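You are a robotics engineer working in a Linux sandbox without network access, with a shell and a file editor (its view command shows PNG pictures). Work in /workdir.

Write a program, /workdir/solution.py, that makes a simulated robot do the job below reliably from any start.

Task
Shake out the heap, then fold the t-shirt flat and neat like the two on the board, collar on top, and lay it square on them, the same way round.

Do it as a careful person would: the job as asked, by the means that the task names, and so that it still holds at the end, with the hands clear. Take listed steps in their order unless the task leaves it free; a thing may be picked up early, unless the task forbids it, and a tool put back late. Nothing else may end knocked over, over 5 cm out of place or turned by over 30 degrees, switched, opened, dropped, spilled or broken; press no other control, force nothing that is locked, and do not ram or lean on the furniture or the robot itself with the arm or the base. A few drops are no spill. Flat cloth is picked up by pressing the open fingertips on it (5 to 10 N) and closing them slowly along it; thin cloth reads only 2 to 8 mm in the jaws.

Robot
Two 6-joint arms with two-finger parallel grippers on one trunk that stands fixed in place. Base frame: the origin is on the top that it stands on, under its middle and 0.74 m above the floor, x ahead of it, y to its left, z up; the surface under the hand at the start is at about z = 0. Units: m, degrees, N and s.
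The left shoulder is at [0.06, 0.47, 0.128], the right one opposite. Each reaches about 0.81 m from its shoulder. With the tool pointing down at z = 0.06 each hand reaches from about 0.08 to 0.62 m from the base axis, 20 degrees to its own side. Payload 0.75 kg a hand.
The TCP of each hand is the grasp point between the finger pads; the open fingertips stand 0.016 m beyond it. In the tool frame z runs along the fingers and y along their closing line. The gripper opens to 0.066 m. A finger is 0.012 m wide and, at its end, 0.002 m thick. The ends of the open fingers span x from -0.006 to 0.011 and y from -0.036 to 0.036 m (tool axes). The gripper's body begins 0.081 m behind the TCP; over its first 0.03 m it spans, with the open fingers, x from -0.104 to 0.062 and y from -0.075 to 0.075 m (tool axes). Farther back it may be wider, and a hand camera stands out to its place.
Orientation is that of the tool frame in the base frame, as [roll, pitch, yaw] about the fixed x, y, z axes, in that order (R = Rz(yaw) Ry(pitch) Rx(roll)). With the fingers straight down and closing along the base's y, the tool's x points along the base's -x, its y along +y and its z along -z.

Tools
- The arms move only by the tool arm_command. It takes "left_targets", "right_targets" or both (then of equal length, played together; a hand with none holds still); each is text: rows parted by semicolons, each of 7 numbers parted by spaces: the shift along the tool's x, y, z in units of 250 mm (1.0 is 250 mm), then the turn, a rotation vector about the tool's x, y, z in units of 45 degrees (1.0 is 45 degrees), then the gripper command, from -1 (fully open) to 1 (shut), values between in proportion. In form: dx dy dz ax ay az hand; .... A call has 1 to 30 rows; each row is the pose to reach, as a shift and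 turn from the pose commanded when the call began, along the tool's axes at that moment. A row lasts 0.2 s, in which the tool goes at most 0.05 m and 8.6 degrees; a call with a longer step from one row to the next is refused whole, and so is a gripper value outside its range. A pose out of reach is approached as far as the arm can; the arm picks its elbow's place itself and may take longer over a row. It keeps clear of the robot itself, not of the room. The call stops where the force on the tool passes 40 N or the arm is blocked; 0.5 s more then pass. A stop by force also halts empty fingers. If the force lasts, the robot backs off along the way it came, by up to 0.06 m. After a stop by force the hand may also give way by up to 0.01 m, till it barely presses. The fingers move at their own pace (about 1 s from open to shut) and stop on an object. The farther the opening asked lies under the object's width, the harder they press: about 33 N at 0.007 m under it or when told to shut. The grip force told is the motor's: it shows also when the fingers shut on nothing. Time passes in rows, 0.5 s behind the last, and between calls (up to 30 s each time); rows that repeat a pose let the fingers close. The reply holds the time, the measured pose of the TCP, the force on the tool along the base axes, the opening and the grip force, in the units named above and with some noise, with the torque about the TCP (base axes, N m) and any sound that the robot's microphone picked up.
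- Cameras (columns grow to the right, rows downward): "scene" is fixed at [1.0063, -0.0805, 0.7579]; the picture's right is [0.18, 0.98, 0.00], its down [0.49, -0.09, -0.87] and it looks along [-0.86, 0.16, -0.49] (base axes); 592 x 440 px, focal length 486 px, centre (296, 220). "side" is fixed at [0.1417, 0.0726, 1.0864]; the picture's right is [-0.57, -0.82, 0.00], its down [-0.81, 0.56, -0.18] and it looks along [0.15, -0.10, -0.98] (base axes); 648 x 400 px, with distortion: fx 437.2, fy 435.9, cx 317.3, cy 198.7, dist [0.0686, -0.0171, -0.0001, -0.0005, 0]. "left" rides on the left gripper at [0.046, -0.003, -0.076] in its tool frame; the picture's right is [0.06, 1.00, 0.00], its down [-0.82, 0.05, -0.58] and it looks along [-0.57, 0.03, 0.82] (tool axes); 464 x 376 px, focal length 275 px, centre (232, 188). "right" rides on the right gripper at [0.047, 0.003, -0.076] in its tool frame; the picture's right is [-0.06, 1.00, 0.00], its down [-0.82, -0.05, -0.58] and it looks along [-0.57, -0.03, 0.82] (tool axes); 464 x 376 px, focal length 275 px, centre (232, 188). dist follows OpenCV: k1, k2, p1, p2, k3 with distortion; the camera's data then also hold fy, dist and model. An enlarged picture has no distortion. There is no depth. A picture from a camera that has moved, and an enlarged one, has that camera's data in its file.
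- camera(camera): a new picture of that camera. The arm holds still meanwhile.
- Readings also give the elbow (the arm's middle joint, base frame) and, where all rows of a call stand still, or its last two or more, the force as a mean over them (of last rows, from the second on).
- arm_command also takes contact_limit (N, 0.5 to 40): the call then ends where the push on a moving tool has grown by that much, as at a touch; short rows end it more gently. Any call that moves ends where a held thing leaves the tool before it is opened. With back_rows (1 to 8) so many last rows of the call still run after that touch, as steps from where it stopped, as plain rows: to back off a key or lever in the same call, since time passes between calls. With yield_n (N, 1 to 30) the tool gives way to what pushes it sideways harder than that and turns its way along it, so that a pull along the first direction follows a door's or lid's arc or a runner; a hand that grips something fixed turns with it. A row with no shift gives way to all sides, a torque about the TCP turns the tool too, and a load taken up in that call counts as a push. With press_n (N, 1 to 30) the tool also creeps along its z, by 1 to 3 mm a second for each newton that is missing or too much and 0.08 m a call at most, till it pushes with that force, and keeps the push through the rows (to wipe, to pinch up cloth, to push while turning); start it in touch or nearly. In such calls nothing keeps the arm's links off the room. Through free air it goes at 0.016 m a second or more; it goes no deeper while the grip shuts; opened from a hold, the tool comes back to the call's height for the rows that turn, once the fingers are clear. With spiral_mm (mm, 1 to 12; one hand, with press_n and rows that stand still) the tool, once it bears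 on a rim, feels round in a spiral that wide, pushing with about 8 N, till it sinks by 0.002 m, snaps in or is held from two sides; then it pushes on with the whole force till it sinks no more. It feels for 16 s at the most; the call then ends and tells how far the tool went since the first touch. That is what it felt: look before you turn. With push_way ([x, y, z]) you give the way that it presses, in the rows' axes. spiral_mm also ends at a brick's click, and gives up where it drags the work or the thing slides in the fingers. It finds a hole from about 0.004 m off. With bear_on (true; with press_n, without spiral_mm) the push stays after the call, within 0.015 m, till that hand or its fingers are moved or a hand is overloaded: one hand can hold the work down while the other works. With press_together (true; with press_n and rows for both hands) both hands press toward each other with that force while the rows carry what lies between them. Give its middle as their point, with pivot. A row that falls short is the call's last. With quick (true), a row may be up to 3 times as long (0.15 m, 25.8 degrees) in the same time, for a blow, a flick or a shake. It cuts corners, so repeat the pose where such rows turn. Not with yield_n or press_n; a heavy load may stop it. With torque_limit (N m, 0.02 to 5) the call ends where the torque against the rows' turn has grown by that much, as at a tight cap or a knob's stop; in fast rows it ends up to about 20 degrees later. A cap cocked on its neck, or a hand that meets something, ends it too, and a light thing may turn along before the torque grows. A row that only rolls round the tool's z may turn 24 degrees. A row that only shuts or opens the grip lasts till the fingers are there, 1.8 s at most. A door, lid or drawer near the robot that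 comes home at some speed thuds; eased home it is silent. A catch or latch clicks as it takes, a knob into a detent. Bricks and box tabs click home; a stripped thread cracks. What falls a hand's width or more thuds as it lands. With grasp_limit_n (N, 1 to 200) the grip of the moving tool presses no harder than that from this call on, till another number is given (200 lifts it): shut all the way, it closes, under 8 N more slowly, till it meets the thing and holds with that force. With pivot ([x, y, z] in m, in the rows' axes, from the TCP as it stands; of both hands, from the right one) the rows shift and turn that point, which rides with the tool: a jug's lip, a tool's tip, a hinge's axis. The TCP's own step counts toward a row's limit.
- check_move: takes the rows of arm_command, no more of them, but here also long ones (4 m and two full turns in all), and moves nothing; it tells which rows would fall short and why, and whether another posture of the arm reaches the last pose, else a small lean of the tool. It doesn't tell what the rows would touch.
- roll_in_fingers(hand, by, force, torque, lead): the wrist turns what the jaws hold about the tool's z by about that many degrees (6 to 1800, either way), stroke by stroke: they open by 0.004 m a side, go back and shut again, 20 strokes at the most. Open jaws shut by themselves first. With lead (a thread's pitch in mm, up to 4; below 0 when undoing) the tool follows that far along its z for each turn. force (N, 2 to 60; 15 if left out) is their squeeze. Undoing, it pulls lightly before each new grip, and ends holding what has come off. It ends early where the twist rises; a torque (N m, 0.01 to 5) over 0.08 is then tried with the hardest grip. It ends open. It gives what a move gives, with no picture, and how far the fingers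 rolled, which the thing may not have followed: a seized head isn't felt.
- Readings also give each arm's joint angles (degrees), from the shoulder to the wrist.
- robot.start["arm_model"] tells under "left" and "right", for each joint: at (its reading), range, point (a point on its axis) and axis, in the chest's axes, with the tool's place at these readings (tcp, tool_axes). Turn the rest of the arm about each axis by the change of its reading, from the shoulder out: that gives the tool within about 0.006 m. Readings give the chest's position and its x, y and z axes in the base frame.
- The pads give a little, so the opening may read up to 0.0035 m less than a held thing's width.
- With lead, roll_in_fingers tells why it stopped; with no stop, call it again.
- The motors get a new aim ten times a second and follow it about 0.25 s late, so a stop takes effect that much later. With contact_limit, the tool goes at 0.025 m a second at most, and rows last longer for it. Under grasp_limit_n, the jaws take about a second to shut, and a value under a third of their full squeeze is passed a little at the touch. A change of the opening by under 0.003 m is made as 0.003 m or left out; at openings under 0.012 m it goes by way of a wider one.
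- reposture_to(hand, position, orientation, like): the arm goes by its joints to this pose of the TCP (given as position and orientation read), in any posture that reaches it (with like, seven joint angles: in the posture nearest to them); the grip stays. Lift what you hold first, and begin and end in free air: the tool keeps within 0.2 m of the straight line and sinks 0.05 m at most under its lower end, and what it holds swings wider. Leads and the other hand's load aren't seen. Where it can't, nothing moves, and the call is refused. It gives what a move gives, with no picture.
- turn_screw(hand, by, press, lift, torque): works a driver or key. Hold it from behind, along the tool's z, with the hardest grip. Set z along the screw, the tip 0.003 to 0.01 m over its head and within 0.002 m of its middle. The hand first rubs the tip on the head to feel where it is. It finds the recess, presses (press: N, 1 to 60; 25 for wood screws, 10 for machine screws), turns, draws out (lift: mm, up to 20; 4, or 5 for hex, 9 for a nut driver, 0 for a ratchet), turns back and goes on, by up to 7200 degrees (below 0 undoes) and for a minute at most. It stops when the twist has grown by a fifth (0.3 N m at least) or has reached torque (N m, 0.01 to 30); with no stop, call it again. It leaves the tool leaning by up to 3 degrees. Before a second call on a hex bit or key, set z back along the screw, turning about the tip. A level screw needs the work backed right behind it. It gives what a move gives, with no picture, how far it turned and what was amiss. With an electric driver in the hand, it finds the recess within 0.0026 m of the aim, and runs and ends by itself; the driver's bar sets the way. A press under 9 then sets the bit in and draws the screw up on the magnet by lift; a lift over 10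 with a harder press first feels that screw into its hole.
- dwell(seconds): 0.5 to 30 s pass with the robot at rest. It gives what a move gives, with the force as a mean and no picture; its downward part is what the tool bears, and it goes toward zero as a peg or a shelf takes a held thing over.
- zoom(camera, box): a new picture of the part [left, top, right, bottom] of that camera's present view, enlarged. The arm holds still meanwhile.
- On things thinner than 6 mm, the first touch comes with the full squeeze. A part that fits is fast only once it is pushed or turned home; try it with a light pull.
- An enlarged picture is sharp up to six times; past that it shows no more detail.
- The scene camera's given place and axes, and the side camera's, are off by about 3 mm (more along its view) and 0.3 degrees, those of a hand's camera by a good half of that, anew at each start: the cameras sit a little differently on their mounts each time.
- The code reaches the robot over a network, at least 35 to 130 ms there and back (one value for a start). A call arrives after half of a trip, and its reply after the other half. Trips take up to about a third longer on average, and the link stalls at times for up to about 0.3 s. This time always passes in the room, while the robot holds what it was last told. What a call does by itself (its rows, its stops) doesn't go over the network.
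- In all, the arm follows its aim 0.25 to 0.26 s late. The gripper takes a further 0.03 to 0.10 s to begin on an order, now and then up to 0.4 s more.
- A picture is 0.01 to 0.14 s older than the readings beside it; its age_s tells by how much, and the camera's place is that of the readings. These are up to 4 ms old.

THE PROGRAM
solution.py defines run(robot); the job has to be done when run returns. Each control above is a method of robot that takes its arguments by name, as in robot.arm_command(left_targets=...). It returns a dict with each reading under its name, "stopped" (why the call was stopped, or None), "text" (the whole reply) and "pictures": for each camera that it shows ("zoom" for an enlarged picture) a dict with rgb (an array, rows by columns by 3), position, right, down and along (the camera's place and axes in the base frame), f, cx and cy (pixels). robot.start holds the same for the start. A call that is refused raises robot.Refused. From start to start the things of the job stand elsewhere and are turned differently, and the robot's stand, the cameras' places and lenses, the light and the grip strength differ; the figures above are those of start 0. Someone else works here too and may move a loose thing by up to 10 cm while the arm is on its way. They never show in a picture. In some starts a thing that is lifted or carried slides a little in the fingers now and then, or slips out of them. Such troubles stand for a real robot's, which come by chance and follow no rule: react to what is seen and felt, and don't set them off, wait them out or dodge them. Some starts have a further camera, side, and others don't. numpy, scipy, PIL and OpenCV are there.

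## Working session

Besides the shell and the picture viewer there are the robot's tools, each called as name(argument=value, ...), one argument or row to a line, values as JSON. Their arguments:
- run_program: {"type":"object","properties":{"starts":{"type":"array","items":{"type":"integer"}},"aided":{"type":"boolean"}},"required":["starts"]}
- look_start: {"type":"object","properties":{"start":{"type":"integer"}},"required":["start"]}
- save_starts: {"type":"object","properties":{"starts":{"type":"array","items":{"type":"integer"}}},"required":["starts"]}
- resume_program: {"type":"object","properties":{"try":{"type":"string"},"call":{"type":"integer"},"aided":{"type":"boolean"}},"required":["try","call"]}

Start 0 reads:
time_s: 0.0
left_position: [0.3944, 0.47, 0.2021]
left_orientation: [179.9, -1.2, 179.8]
left_contact_force: [-0.3, -0.1, -0.6]
left_moment: [0.02, 0.02, -0.01]
left_opening: 0.0661
left_grip_force: 0.2
left_joint angles: [0.1, -3.7, 0.0, 99.3, -0.1, 85.6, -0.2]
left_elbow: [0.1001, 0.47, 0.4311]
right_position: [0.3004, -0.3272, 0.3417]
right_orientation: [-179.6, -0.9, 180.0]
right_contact_force: [-0.2, 0.0, 1.3]
right_moment: [0.01, 0.0, 0.01]
right_opening: 0.0661
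right_grip_force: 0.1
right_joint angles: [30.6, -10.7, 0.0, 79.7, 0.1, 112.0, 30.6]
right_elbow: [0.0622, -0.4689, 0.4341]
chest position: [0.0002, 0.0001, 0.1279]
chest axes: [[1.0, 0.0002, 0.0], [-0.0002, 1.0, 0.0], [0.0, 0.0, 1.0]]
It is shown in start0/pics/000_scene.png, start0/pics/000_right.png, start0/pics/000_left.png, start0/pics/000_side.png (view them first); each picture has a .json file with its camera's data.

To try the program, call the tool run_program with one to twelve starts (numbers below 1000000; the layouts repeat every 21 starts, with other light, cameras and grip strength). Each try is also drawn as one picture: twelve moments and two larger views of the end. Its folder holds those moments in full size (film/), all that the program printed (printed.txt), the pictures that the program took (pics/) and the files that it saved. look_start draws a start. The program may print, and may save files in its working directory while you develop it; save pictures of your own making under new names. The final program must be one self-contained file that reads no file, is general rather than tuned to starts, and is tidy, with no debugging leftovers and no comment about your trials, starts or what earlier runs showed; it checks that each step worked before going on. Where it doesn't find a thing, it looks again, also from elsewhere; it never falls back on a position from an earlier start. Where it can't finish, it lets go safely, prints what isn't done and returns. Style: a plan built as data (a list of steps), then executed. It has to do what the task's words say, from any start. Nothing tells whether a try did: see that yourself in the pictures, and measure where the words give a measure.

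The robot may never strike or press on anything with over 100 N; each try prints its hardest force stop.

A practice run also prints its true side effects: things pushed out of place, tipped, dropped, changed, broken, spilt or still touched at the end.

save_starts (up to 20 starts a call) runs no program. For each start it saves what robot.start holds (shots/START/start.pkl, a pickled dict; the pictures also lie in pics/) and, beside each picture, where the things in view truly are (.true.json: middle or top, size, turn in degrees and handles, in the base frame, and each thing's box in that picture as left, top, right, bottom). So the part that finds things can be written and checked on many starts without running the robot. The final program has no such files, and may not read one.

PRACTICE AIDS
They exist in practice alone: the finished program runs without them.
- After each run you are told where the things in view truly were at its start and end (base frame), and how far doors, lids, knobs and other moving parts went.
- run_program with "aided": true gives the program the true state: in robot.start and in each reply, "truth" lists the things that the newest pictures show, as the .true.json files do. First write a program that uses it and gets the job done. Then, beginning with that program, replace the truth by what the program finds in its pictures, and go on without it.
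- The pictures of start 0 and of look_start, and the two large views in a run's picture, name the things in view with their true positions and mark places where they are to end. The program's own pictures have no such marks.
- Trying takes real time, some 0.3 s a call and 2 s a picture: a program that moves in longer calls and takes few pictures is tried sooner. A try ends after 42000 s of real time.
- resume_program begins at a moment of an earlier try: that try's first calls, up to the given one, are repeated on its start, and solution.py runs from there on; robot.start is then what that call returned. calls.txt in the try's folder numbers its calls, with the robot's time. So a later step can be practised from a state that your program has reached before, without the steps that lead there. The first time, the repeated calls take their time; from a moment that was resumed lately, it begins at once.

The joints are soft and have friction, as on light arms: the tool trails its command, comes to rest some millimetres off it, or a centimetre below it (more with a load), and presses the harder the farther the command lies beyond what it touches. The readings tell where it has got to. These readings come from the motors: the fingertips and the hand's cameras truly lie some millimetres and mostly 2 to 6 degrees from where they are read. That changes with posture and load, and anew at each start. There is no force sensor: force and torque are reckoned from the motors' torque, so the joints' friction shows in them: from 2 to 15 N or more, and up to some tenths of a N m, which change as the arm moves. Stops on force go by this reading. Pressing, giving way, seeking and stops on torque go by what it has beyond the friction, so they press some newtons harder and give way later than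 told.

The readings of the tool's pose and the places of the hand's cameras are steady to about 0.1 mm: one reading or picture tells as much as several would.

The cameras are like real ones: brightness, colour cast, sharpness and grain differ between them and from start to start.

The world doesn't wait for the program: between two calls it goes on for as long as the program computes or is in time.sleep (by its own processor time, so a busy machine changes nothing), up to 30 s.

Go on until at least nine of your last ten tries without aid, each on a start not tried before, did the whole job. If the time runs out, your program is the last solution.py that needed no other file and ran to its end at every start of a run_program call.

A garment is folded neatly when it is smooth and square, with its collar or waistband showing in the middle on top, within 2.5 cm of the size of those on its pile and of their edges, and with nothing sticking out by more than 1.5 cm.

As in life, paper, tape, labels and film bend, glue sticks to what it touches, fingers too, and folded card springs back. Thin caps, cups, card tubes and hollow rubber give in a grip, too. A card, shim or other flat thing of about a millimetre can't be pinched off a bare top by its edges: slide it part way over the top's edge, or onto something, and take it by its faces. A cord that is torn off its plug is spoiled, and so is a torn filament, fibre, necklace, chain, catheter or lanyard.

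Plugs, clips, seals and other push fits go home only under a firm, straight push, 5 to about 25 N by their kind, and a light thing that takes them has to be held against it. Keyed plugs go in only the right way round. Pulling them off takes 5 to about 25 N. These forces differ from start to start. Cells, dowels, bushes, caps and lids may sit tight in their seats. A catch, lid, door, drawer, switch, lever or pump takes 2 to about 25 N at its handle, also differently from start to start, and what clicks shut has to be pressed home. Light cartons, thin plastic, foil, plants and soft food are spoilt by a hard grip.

```bash
cd /workdir; ls -laR . | head -50; cat start0/pics/*.json; nproc; free -g; python3 -V; pip list 2>/dev/null
```

```text
.:
total 16
drwxr-xr-x  4 agent agent 4096 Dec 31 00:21 .
drwxr-xr-x 22 root  root  4096 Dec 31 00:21 ..
drwxr-xr-x  2 agent agent 4096 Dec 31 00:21 pics
drwxr-xr-x  3 agent agent 4096 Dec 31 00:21 start0

./pics:
total 8
drwxr-xr-x 2 agent agent 4096 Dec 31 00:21 .
drwxr-xr-x 4 agent agent 4096 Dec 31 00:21 ..

./start0:
total 12
drwxr-xr-x 3 agent agent 4096 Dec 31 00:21 .
drwxr-xr-x 4 agent agent 4096 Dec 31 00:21 ..
drwxr-xr-x 2 agent agent 4096 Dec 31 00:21 pics

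./start0/pics:
total 1124
drwxr-xr-x 2 agent agent   4096 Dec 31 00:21 .
drwxr-xr-x 3 agent agent   4096 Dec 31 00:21 ..
-rw-r--r-- 1 agent agent    191 Jan  1  1970 000_left.json
-rw-r--r-- 1 agent agent 195733 Jan  1  1970 000_left.png
-rw-r--r-- 1 agent agent    201 Jan  1  1970 000_right.json
-rw-r--r-- 1 agent agent 261341 Jan  1  1970 000_right.png
-rw-r--r-- 1 agent agent    198 Jan  1  1970 000_scene.json
-rw-r--r-- 1 agent agent 334168 Jan  1  1970 000_scene.png
-rw-r--r-- 1 agent agent    278 Jan  1  1970 000_side.json
-rw-r--r-- 1 agent agent 330582 Jan  1  1970 000_side.png
{"position": [0.35, 0.4683, 0.2794], "right": [-0.0563, 0.9984, 0.003], "down": [0.8279, 0.045, 0.559], "along": [0.558, 0.034, -0.8292], "f": 275.4, "cx": 232.0, "cy": 188.0, "age_s": 0.116}{"position": [0.2558, -0.3236, 0.4175], "right": [0.0597, 0.9982, -0.0088], "down": [0.8251, -0.0444, 0.5633], "along": [0.5619, -0.0409, -0.8262], "f": 275.4, "cx": 232.0, "cy": 188.0, "age_s": 0.136}{"position": [1.0063, -0.0805, 0.7579], "right": [0.1807, 0.9835, 0.0], "down": [0.4856, -0.0892, -0.8696], "along": [-0.8553, 0.1572, -0.4937], "f": 486.4, "cx": 296.0, "cy": 220.0, "age_s": 0.125}{"position": [0.1417, 0.0726, 1.0864], "right": [-0.5652, -0.8249, 0.0], "down": [-0.8115, 0.556, -0.1796], "along": [0.1481, -0.1015, -0.9837], "f": 437.2, "cx": 317.3, "cy": 198.7, "fy": 435.9, "dist": [0.0686, -0.0171, -0.0001, -0.0005, 0], "model": "radial", "age_s": 0.135}2
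               total        used        free      shared  buff/cache   available
Mem:               3           0           3           0           0           3
Swap:              0           0           0
Python 3.13.15
```

View /workdir/start0/pics/000_scene.png

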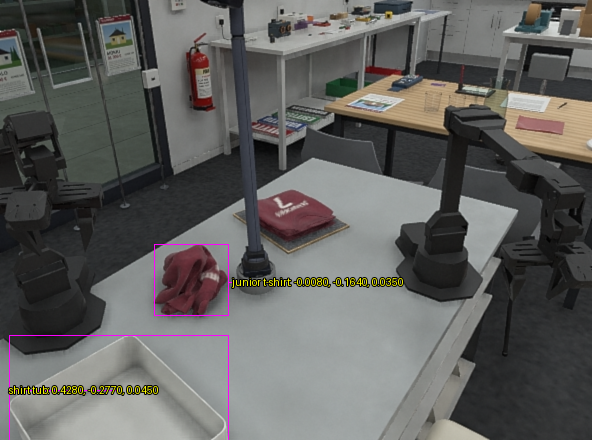

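View /workdir/start0/pics/000_side.png

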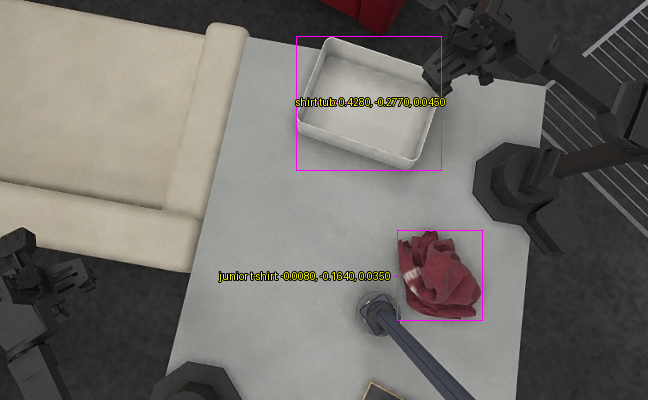

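View /workdir/start0/pics/000_left.png

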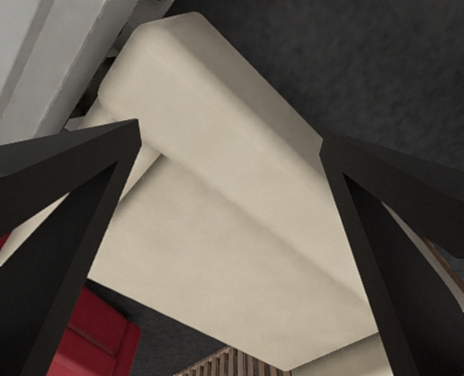

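View /workdir/start0/pics/000_right.png

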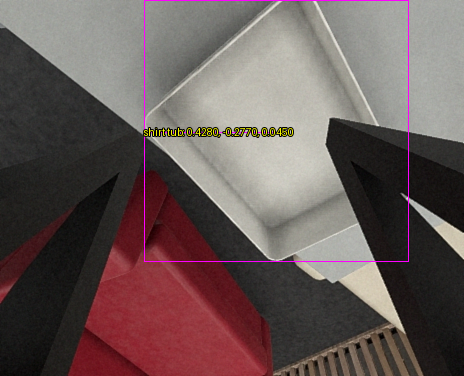

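save_starts(
  starts=[0,1,2,3,4,5,6,7,8,9,10,11,12,13,14,15,16,17,18,19],
)

```text
shots/0: start.pkl, pics/000_scene.true.json, pics/000_right.true.json, pics/000_left.true.json, pics/000_side.true.json
shots/1: start.pkl, pics/000_scene.true.json, pics/000_right.true.json, pics/000_left.true.json, pics/000_side.true.json
shots/2: start.pkl, pics/000_scene.true.json, pics/000_right.true.json, pics/000_left.true.json, pics/000_side.true.json
shots/3: start.pkl, pics/000_scene.true.json, pics/000_right.true.json, pics/000_left.true.json, pics/000_side.true.json
shots/4: start.pkl, pics/000_scene.true.json, pics/000_right.true.json, pics/000_left.true.json, pics/000_side.true.json
shots/5: start.pkl, pics/000_scene.true.json, pics/000_right.true.json, pics/000_left.true.json, pics/000_side.true.json
shots/6: start.pkl, pics/000_scene.true.json, pics/000_right.true.json, pics/000_left.true.json, pics/000_side.true.json
shots/7: start.pkl, pics/000_scene.true.json, pics/000_right.true.json, pics/000_left.true.json, pics/000_side.true.json
shots/8: start.pkl, pics/000_scene.true.json, pics/000_right.true.json, pics/000_left.true.json, pics/000_side.true.json
shots/9: start.pkl, pics/000_scene.true.json, pics/000_right.true.json, pics/000_left.true.json, pics/000_side.true.json
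shots/10: start.pkl, pics/000_scene.true.json, pics/000_right.true.json, pics/000_left.true.json, pics/000_side.true.json
shots/11: start.pkl, pics/000_scene.true.json, pics/000_right.true.json, pics/000_left.true.json, pics/000_side.true.json
shots/12: start.pkl, pics/000_scene.true.json, pics/000_right.true.json, pics/000_left.true.json, pics/000_side.true.json
shots/13: start.pkl, pics/000_scene.true.json, pics/000_right.true.json, pics/000_left.true.json, pics/000_side.true.json
shots/14: start.pkl, pics/000_scene.true.json, pics/000_right.true.json, pics/000_left.true.json, pics/000_side.true.json
shots/15: start.pkl, pics/000_scene.true.json, pics/000_right.true.json, pics/000_left.true.json, pics/000_side.true.json
shots/16: start.pkl, pics/000_scene.true.json, pics/000_right.true.json, pics/000_left.true.json, pics/000_side.true.json
shots/17: start.pkl, pics/000_scene.true.json, pics/000_right.true.json, pics/000_left.true.json, pics/000_side.true.json
shots/18: start.pkl, pics/000_scene.true.json, pics/000_right.true.json, pics/000_left.true.json, pics/000_side.true.json
shots/19: start.pkl, pics/000_scene.true.json, pics/000_right.true.json, pics/000_left.true.json, pics/000_side.true.json
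```

save_starts(
  starts=[20,21,22,23,24,25,26,27,28,29,30,31,32,33,34,35,36,37,38,39],
)

```text
shots/20: start.pkl, pics/000_scene.true.json, pics/000_right.true.json, pics/000_left.true.json, pics/000_side.true.json
shots/21: start.pkl, pics/000_scene.true.json, pics/000_right.true.json, pics/000_left.true.json, pics/000_side.true.json
shots/22: start.pkl, pics/000_scene.true.json, pics/000_right.true.json, pics/000_left.true.json, pics/000_side.true.json
shots/23: start.pkl, pics/000_scene.true.json, pics/000_right.true.json, pics/000_left.true.json, pics/000_side.true.json
shots/24: start.pkl, pics/000_scene.true.json, pics/000_right.true.json, pics/000_left.true.json, pics/000_side.true.json
shots/25: start.pkl, pics/000_scene.true.json, pics/000_right.true.json, pics/000_left.true.json, pics/000_side.true.json
shots/26: start.pkl, pics/000_scene.true.json, pics/000_right.true.json, pics/000_left.true.json, pics/000_side.true.json
shots/27: start.pkl, pics/000_scene.true.json, pics/000_right.true.json, pics/000_left.true.json, pics/000_side.true.json
shots/28: start.pkl, pics/000_scene.true.json, pics/000_right.true.json, pics/000_left.true.json, pics/000_side.true.json
shots/29: start.pkl, pics/000_scene.true.json, pics/000_right.true.json, pics/000_left.true.json, pics/000_side.true.json
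shots/30: start.pkl, pics/000_scene.true.json, pics/000_right.true.json, pics/000_left.true.json, pics/000_side.true.json
shots/31: start.pkl, pics/000_scene.true.json, pics/000_right.true.json, pics/000_left.true.json, pics/000_side.true.json
shots/32: start.pkl, pics/000_scene.true.json, pics/000_right.true.json, pics/000_left.true.json, pics/000_side.true.json
shots/33: start.pkl, pics/000_scene.true.json, pics/000_right.true.json, pics/000_left.true.json, pics/000_side.true.json
shots/34: start.pkl, pics/000_scene.true.json, pics/000_right.true.json, pics/000_left.true.json, pics/000_side.true.json
shots/35: start.pkl, pics/000_scene.true.json, pics/000_right.true.json, pics/000_left.true.json, pics/000_side.true.json
shots/36: start.pkl, pics/000_scene.true.json, pics/000_right.true.json, pics/000_left.true.json, pics/000_side.true.json
shots/37: start.pkl, pics/000_scene.true.json, pics/000_right.true.json, pics/000_left.true.json, pics/000_side.true.json
shots/38: start.pkl, pics/000_scene.true.json, pics/000_right.true.json, pics/000_left.true.json, pics/000_side.true.json
shots/39: start.pkl, pics/000_scene.true.json, pics/000_right.true.json, pics/000_left.true.json, pics/000_side.true.json
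```

```bash
cd /workdir; ls shots/0 shots/0/pics; cat shots/0/pics/*.true.json; echo; python3 -c "
import pickle,numpy as np
d=pickle.load(open('shots/0/start.pkl','rb'))
for k,v in d.items():
    if k=='pictures':
        for c,p in v.items(): print(c,{a:(b.shape if a=='rgb' else b) for a,b in p.items()})
    else: print(k,':',v)
import scipy,cv2,PIL;print(np.__version__,scipy.__version__,cv2.__version__,PIL.__version__)
"; python3 -c "import matplotlib" ; python3 -c "import torch"; python3 -c "import sklearn"; which gcc g++ cc clang
```

```text
shots/0:
pics
start.pkl

shots/0/pics:
000_left.json
000_left.png
000_left.true.json
000_right.json
000_right.png
000_right.true.json
000_scene.json
000_scene.png
000_scene.true.json
000_side.json
000_side.png
000_side.true.json
{"time_s": 0.0, "things": [{"name": "junior t-shirt", "centre": [-0.008, -0.164, 0.035], "corners": [[0.043, -0.254, 0.006], [0.108, -0.141, 0.01], [-0.041, -0.076, 0.01], [-0.132, -0.192, 0.004]], "top_z": 0.127, "own_corners": [[-0.068, -0.217, 0.002], [-0.027, -0.151, 0.001], [0.073, -0.221, 0.001], [-0.102, -0.155, 0.003]], "lies_open": 0.17, "neck": [0.094, -0.136, 0.002]}, {"name": "shirt tub", "centre": [0.428, -0.277, 0.045], "size": [0.31, 0.235, 0.09], "yaw": 36.0, "tilt": 0, "foot_top_z": [0.0, 0.09]}]}{"time_s": 0.0, "things": [{"name": "junior t-shirt", "centre": [-0.008, -0.164, 0.035], "corners": [[0.043, -0.254, 0.006], [0.108, -0.141, 0.01], [-0.041, -0.076, 0.01], [-0.132, -0.192, 0.004]], "top_z": 0.127, "own_corners": [[-0.068, -0.217, 0.002], [-0.027, -0.151, 0.001], [0.073, -0.221, 0.001], [-0.102, -0.155, 0.003]], "lies_open": 0.17, "neck": [0.094, -0.136, 0.002]}, {"name": "shirt tub", "centre": [0.428, -0.277, 0.045], "size": [0.31, 0.235, 0.09], "yaw": 36.0, "tilt": 0, "foot_top_z":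 [0.0, 0.09], "box": [144, 0, 408, 261]}]}{"time_s": 0.0, "things": [{"name": "junior t-shirt", "centre": [-0.008, -0.164, 0.035], "corners": [[0.043, -0.254, 0.006], [0.108, -0.141, 0.01], [-0.041, -0.076, 0.01], [-0.132, -0.192, 0.004]], "top_z": 0.127, "own_corners": [[-0.068, -0.217, 0.002], [-0.027, -0.151, 0.001], [0.073, -0.221, 0.001], [-0.102, -0.155, 0.003]], "lies_open": 0.17, "neck": [0.094, -0.136, 0.002], "box": [154, 244, 228, 315]}, {"name": "shirt tub", "centre": [0.428, -0.277, 0.045], "size": [0.31, 0.235, 0.09], "yaw": 36.0, "tilt": 0, "foot_top_z": [0.0, 0.09], "box": [9, 335, 228, 440]}]}{"time_s": 0.0, "things": [{"name": "junior t-shirt", "centre": [-0.008, -0.164, 0.035], "corners": [[0.043, -0.254, 0.006], [0.108, -0.141, 0.01], [-0.041, -0.076, 0.01], [-0.132, -0.192, 0.004]], "top_z": 0.127, "own_corners": [[-0.068, -0.217, 0.002], [-0.027, -0.151, 0.001], [0.073, -0.221, 0.001], [-0.102, -0.155, 0.003]], "lies_open": 0.17, "neck": [0.094, -0.136, 0.002], "box": [397, 230, 482, 320]}, {"name": "shirt tub", "centre": [0.428, -0.277, 0.045], "size": [0.31, 0.235, 0.09], "yaw": 36.0, "tilt": 0, "foot_top_z": [0.0, 0.09], "box": [296, 36, 441, 170]}]}
stopped : None
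text : time_s: 0.0
left_position: [0.3944, 0.47, 0.2021]
left_orientation: [179.9, -1.2, 179.8]
left_contact_force: [-0.3, -0.1, -0.6]
left_moment: [0.02, 0.02, -0.01]
left_opening: 0.0661
left_grip_force: 0.2
left_joint angles: [0.1, -3.7, 0.0, 99.3, -0.1, 85.6, -0.2]
left_elbow: [0.1001, 0.47, 0.4311]
right_position: [0.3004, -0.3272, 0.3417]
right_orientation: [-179.6, -0.9, 180.0]
right_contact_force: [-0.2, 0.0, 1.3]
right_moment: [0.01, 0.0, 0.01]
right_opening: 0.0661
right_grip_force: 0.1
right_joint angles: [30.6, -10.7, 0.0, 79.7, 0.1, 112.0, 30.6]
right_elbow: [0.0622, -0.4689, 0.4341]
chest position: [0.0002, 0.0001, 0.1279]
chest axes: [[1.0, 0.0002, 0.0], [-0.0002, 1.0, 0.0], [0.0, 0.0, 1.0]]
time_s : 0.0
left_position : [0.3944, 0.47, 0.2021]
left_orientation : [179.9, -1.2, 179.8]
left_contact_force : [-0.3, -0.1, -0.6]
left_moment : [0.02, 0.02, -0.01]
left_opening : 0.0661
left_grip_force : 0.2
left_joint angles : [0.1, -3.7, 0.0, 99.3, -0.1, 85.6, -0.2]
left_elbow : [0.1001, 0.47, 0.4311]
right_position : [0.3004, -0.3272, 0.3417]
right_orientation : [-179.6, -0.9, 180.0]
right_contact_force : [-0.2, 0.0, 1.3]
right_moment : [0.01, 0.0, 0.01]
right_opening : 0.0661
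right_grip_force : 0.1
right_joint angles : [30.6, -10.7, 0.0, 79.7, 0.1, 112.0, 30.6]
right_elbow : [0.0622, -0.4689, 0.4341]
chest position : [0.0002, 0.0001, 0.1279]
chest axes : [[1.0, 0.0002, 0.0], [-0.0002, 1.0, 0.0], [0.0, 0.0, 1.0]]
scene {'position': array([ 1.0063, -0.0805,  0.7579]), 'right': array([0.1807, 0.9835, 0.    ]), 'down': array([ 0.4856, -0.0892, -0.8696]), 'along': array([-0.8553,  0.1572, -0.4937]), 'f': 486.4, 'cx': 296.0, 'cy': 220.0, 'age_s': 0.125, 'rgb': (440, 592, 3)}
right {'position': array([ 0.2558, -0.3236,  0.4175]), 'right': array([ 0.0597,  0.9982, -0.0088]), 'down': array([ 0.8251, -0.0444,  0.5633]), 'along': array([ 0.5619, -0.0409, -0.8262]), 'f': 275.4, 'cx': 232.0, 'cy': 188.0, 'age_s': 0.136, 'rgb': (376, 464, 3)}
left {'position': array([0.35  , 0.4683, 0.2794]), 'right': array([-0.0563,  0.9984,  0.003 ]), 'down': array([0.8279, 0.045 , 0.559 ]), 'along': array([ 0.558 ,  0.034 , -0.8292]), 'f': 275.4, 'cx': 232.0, 'cy': 188.0, 'age_s': 0.116, 'rgb': (376, 464, 3)}
side {'position': array([0.1417, 0.0726, 1.0864]), 'right': array([-0.5652, -0.8249,  0.    ]), 'down': array([-0.8115,  0.556 , -0.1796]), 'along': array([ 0.1481, -0.1015, -0.9837]), 'f': 437.2, 'cx': 317.3, 'cy': 198.7, 'fy': 435.9, 'dist': array([ 0.0686, -0.0171, -0.0001, -0.0005,  0.    ]), 'model': 'radial', 'age_s': 0.135, 'rgb': (400, 648, 3)}
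arm_model : {'left': {'at': [0.08, -3.69, 0.0, 99.32, -0.13, 85.56, -0.17], 'range': [[-175.0, 175.0], [-104.0, 70.0], [0.0, 0.0], [2.0, 178.0], [-175.0, 175.0], [-105.0, 126.0], [-175.0, 175.0]], 'point': [[0.06, 0.47, -0.048], [0.06, 0.47, 0.0], [0.06, 0.47, 0.0], [0.1001, 0.4699, 0.3032], [0.2992, 0.4697, 0.2836], [0.3987, 0.4696, 0.2738], [0.3965, 0.4698, 0.1691]], 'axis': [[0.0, 0.0, -1.0], [0.0013, 1.0, 0.0], [0.0, 0.0, 0.0], [0.0013, 1.0, 0.0], [-0.9952, 0.0013, 0.0982], [0.0015, 1.0, 0.0023], [0.0209, -0.0023, 0.9998]], 'slides': [False, False, False, False, False, False, False], 'tcp': [0.3946, 0.47, 0.0741], 'tool_axes': [[-0.9998, 0.0037, 0.0201], [0.0037, 1.0, 0.0022], [-0.0201, 0.0023, -0.9998]]}, 'right': {'at': [30.64, -10.71, 0.0, 79.69, 0.09, 112.01, 30.62], 'range': [[-175.0, 175.0], [-104.0, 70.0], [0.0, 0.0], [2.0, 178.0], [-175.0, 175.0], [-105.0, 126.0], [-175.0, 175.0]], 'point': [[0.06, -0.47, -0.048], [0.06, -0.47, 0.0], [0.06, -0.47, 0.0], [0.0624, -0.4686, 0.3059], [0.223, -0.3734, 0.3776], [0.3033, -0.3259, 0.4135], [0.3017, -0.3267, 0.3087]], 'axis': [[0.0, 0.0, 1.0], [-0.5096, 0.8604, 0.0], [0.0, 0.0, 0.0], [-0.5096, 0.8604, 0.0], [0.8032, 0.4757, 0.3586], [-0.5101, 0.8601, 0.0014], [-0.0156, -0.0076, -0.9998]], 'slides': [False, False, False, False, False, False, False], 'tcp': [0.3003, -0.3274, 0.2138], 'tool_axes': [[-0.9999, 0.0, 0.0149], [-0.0002, 1.0, -0.0076], [-0.0149, -0.0076, -0.9999]]}}
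2.3.5 1.16.1 4.12.0 12.3.0Traceback (most recent call last):
  File "<string>", line 1, in <module>
    import matplotlib
ModuleNotFoundError: No module named 'matplotlib'
Traceback (most recent call last):
  File "<string>", line 1, in <module>
    import torch
ModuleNotFoundError: No module named 'torch'
Traceback (most recent call last):
  File "<string>", line 1, in <module>
    import sklearn
ModuleNotFoundError: No module named 'sklearn'
which: no gcc in (/usr/local/sbin:/usr/local/bin:/usr/sbin:/usr/bin:/sbin:/bin)
which: no g++ in (/usr/local/sbin:/usr/local/bin:/usr/sbin:/usr/bin:/sbin:/bin)
which: no cc in (/usr/local/sbin:/usr/local/bin:/usr/sbin:/usr/bin:/sbin:/bin)
which: no clang in (/usr/local/sbin:/usr/local/bin:/usr/sbin:/usr/bin:/sbin:/bin)
```

```bash
cd /workdir; mkdir -p tmp; python3 -c "
import pickle,numpy as np,cv2
for cam in ['scene','side']:
  for g in range(0,24,6):
    ims=[]
    for s in range(g,g+6):
        d=pickle.load(open(f'shots/{s}/start.pkl','rb'))
        im=np.zeros((480,660,3),np.uint8)
        if cam in d['pictures']:
            a=d['pictures'][cam]['rgb'][:,:,::-1][:480,:660]
            im[:a.shape[0],:a.shape[1]]=a
        cv2.putText(im,str(s),(5,25),0,1,(0,255,255),2)
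        ims.append(im)
    cv2.imwrite(f'tmp/{cam}_{g}.png',np.vstack([np.hstack(ims[:3]),np.hstack(ims[3:])]))
for s in range(40):
    d=pickle.load(open(f'shots/{s}/start.pkl','rb'))
    print(s,[(c,p['rgb'].shape[:2],np.round(p['position'],2).tolist(),p['f']) for c,p in d['pictures'].items() if c in('scene','side')])
"
```

```text
0 [('scene', (440, 592), [1.01, -0.08, 0.76], 486.4), ('side', (400, 648), [0.14, 0.07, 1.09], 437.2)]
1 [('scene', (440, 592), [1.0, -0.19, 0.77], 470.4), ('side', (400, 648), [0.0, -0.08, 1.05], 486.2)]
2 [('scene', (440, 592), [-0.41, 0.12, 0.73], 477.2), ('side', (400, 648), [-0.13, -0.16, 1.36], 531.5)]
3 [('scene', (440, 592), [-0.32, -0.4, 0.76], 523.2), ('side', (400, 648), [-0.03, 0.07, 1.44], 531.5)]
4 [('scene', (440, 592), [1.02, -0.41, 0.68], 541.0), ('side', (400, 648), [0.13, -0.2, 1.46], 531.5)]
5 [('scene', (440, 592), [0.89, -0.08, 0.91], 459.6), ('side', (400, 648), [0.01, -0.15, 1.42], 531.5)]
6 [('scene', (440, 592), [-0.48, -0.04, 0.64], 485.2), ('side', (400, 648), [-0.08, -0.16, 1.39], 531.5)]
7 [('scene', (440, 592), [-0.25, 0.36, 0.84], 427.3), ('side', (400, 648), [0.09, -0.08, 1.11], 349.4)]
8 [('scene', (440, 592), [1.0, 0.26, 0.82], 473.9), ('side', (400, 648), [0.01, 0.12, 1.44], 531.5)]
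9 [('scene', (440, 592), [1.25, -0.69, 0.89], 604.4), ('side', (400, 648), [0.64, 0.05, 1.12], 475.4)]
10 [('scene', (440, 592), [-0.26, 0.35, 0.83], 434.7), ('side', (400, 648), [0.55, -0.04, 1.09], 531.5)]
11 [('scene', (440, 592), [1.09, 0.08, 0.79], 454.1), ('side', (400, 648), [0.12, 0.06, 1.12], 431.5)]
12 [('scene', (440, 592), [1.05, -0.27, 0.74], 504.7), ('side', (400, 648), [0.09, -0.0, 1.46], 488.6)]
13 [('scene', (440, 592), [0.69, 0.46, 0.89], 430.6), ('side', (400, 648), [-0.06, 0.2, 1.38], 531.5)]
14 [('scene', (440, 592), [0.88, -0.12, 0.9], 461.0), ('side', (400, 648), [-0.05, 0.0, 1.43], 531.5)]
15 [('scene', (440, 592), [-0.13, -0.51, 0.75], 512.6), ('side', (400, 648), [-0.03, 0.06, 1.03], 511.6)]
16 [('scene', (440, 592), [0.92, 0.23, 0.88], 444.6), ('side', (400, 648), [0.01, -0.05, 1.11], 413.3)]
17 [('scene', (440, 592), [0.95, 0.25, 0.82], 500.1), ('side', (400, 648), [-0.06, -0.0, 1.41], 531.5)]
18 [('scene', (440, 592), [0.88, -0.1, 0.91], 463.4), ('side', (400, 648), [0.13, -0.04, 1.1], 377.8)]
19 [('scene', (440, 592), [-0.37, -0.44, 0.65], 511.8), ('side', (400, 648), [0.03, -0.02, 1.08], 394.9)]
20 [('scene', (440, 592), [1.4, -0.17, 0.88], 604.4), ('side', (400, 648), [0.01, -0.13, 1.06], 407.2)]
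21 [('scene', (440, 592), [1.09, -0.26, 0.7], 464.8), ('side', (400, 648), [0.29, 0.04, 1.14], 531.5)]
22 [('scene', (440, 592), [0.97, -0.34, 0.75], 487.0), ('side', (400, 648), [0.1, -0.07, 1.09], 370.8)]
23 [('scene', (440, 592), [1.01, 0.26, 0.7], 518.8), ('side', (400, 648), [-0.01, -0.06, 1.03], 531.5)]
24 [('scene', (440, 592), [-0.36, -0.59, 1.06], 604.4), ('side', (400, 648), [0.09, 0.06, 1.08], 412.4)]
25 [('scene', (440, 592), [0.8, -0.05, 0.94], 472.1), ('side', (400, 648), [-0.14, -0.1, 1.37], 531.5)]
26 [('scene', (440, 592), [1.1, 0.18, 0.65], 486.8), ('side', (400, 648), [0.01, 0.05, 1.07], 488.4)]
27 [('scene', (440, 592), [0.82, -0.05, 0.94], 471.3), ('side', (400, 648), [0.11, -0.07, 1.08], 364.5)]
28 [('scene', (440, 592), [-0.28, -0.81, 0.97], 604.4), ('side', (400, 648), [0.11, -0.01, 1.11], 298.2)]
29 [('scene', (440, 592), [1.06, 0.04, 0.66], 488.5), ('side', (400, 648), [-0.13, 0.09, 1.37], 531.5)]
30 [('scene', (440, 592), [1.0, 0.26, 0.77], 507.5), ('side', (400, 648), [-0.13, 0.02, 1.39], 531.5)]
31 [('scene', (440, 592), [0.98, 0.35, 0.79], 505.3), ('side', (400, 648), [-0.01, -0.08, 1.44], 497.1)]
32 [('scene', (440, 592), [0.86, 0.17, 0.96], 478.7), ('side', (400, 648), [-0.03, -0.06, 1.06], 461.6)]
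33 [('scene', (440, 592), [-0.19, 0.61, 0.69], 440.1), ('side', (400, 648), [0.17, 0.15, 1.1], 516.0)]
34 [('scene', (440, 592), [1.05, 0.38, 0.69], 504.0), ('side', (400, 648), [0.25, 0.05, 1.13], 531.5)]
35 [('scene', (440, 592), [-0.25, -0.42, 0.77], 507.2), ('side', (400, 648), [0.11, -0.03, 1.1], 438.9)]
36 [('scene', (440, 592), [1.05, -0.04, 0.74], 445.8), ('side', (400, 648), [0.12, -0.03, 1.12], 416.6)]
37 [('scene', (440, 592), [-0.36, -0.3, 0.75], 520.4), ('side', (400, 648), [0.02, 0.13, 1.08], 513.0)]
38 [('scene', (440, 592), [0.86, 0.13, 0.96], 459.4), ('side', (400, 648), [0.03, 0.13, 1.44], 531.5)]
39 [('scene', (440, 592), [1.03, 0.17, 0.7], 496.1), ('side', (400, 648), [-0.01, 0.04, 1.05], 463.2)]
```

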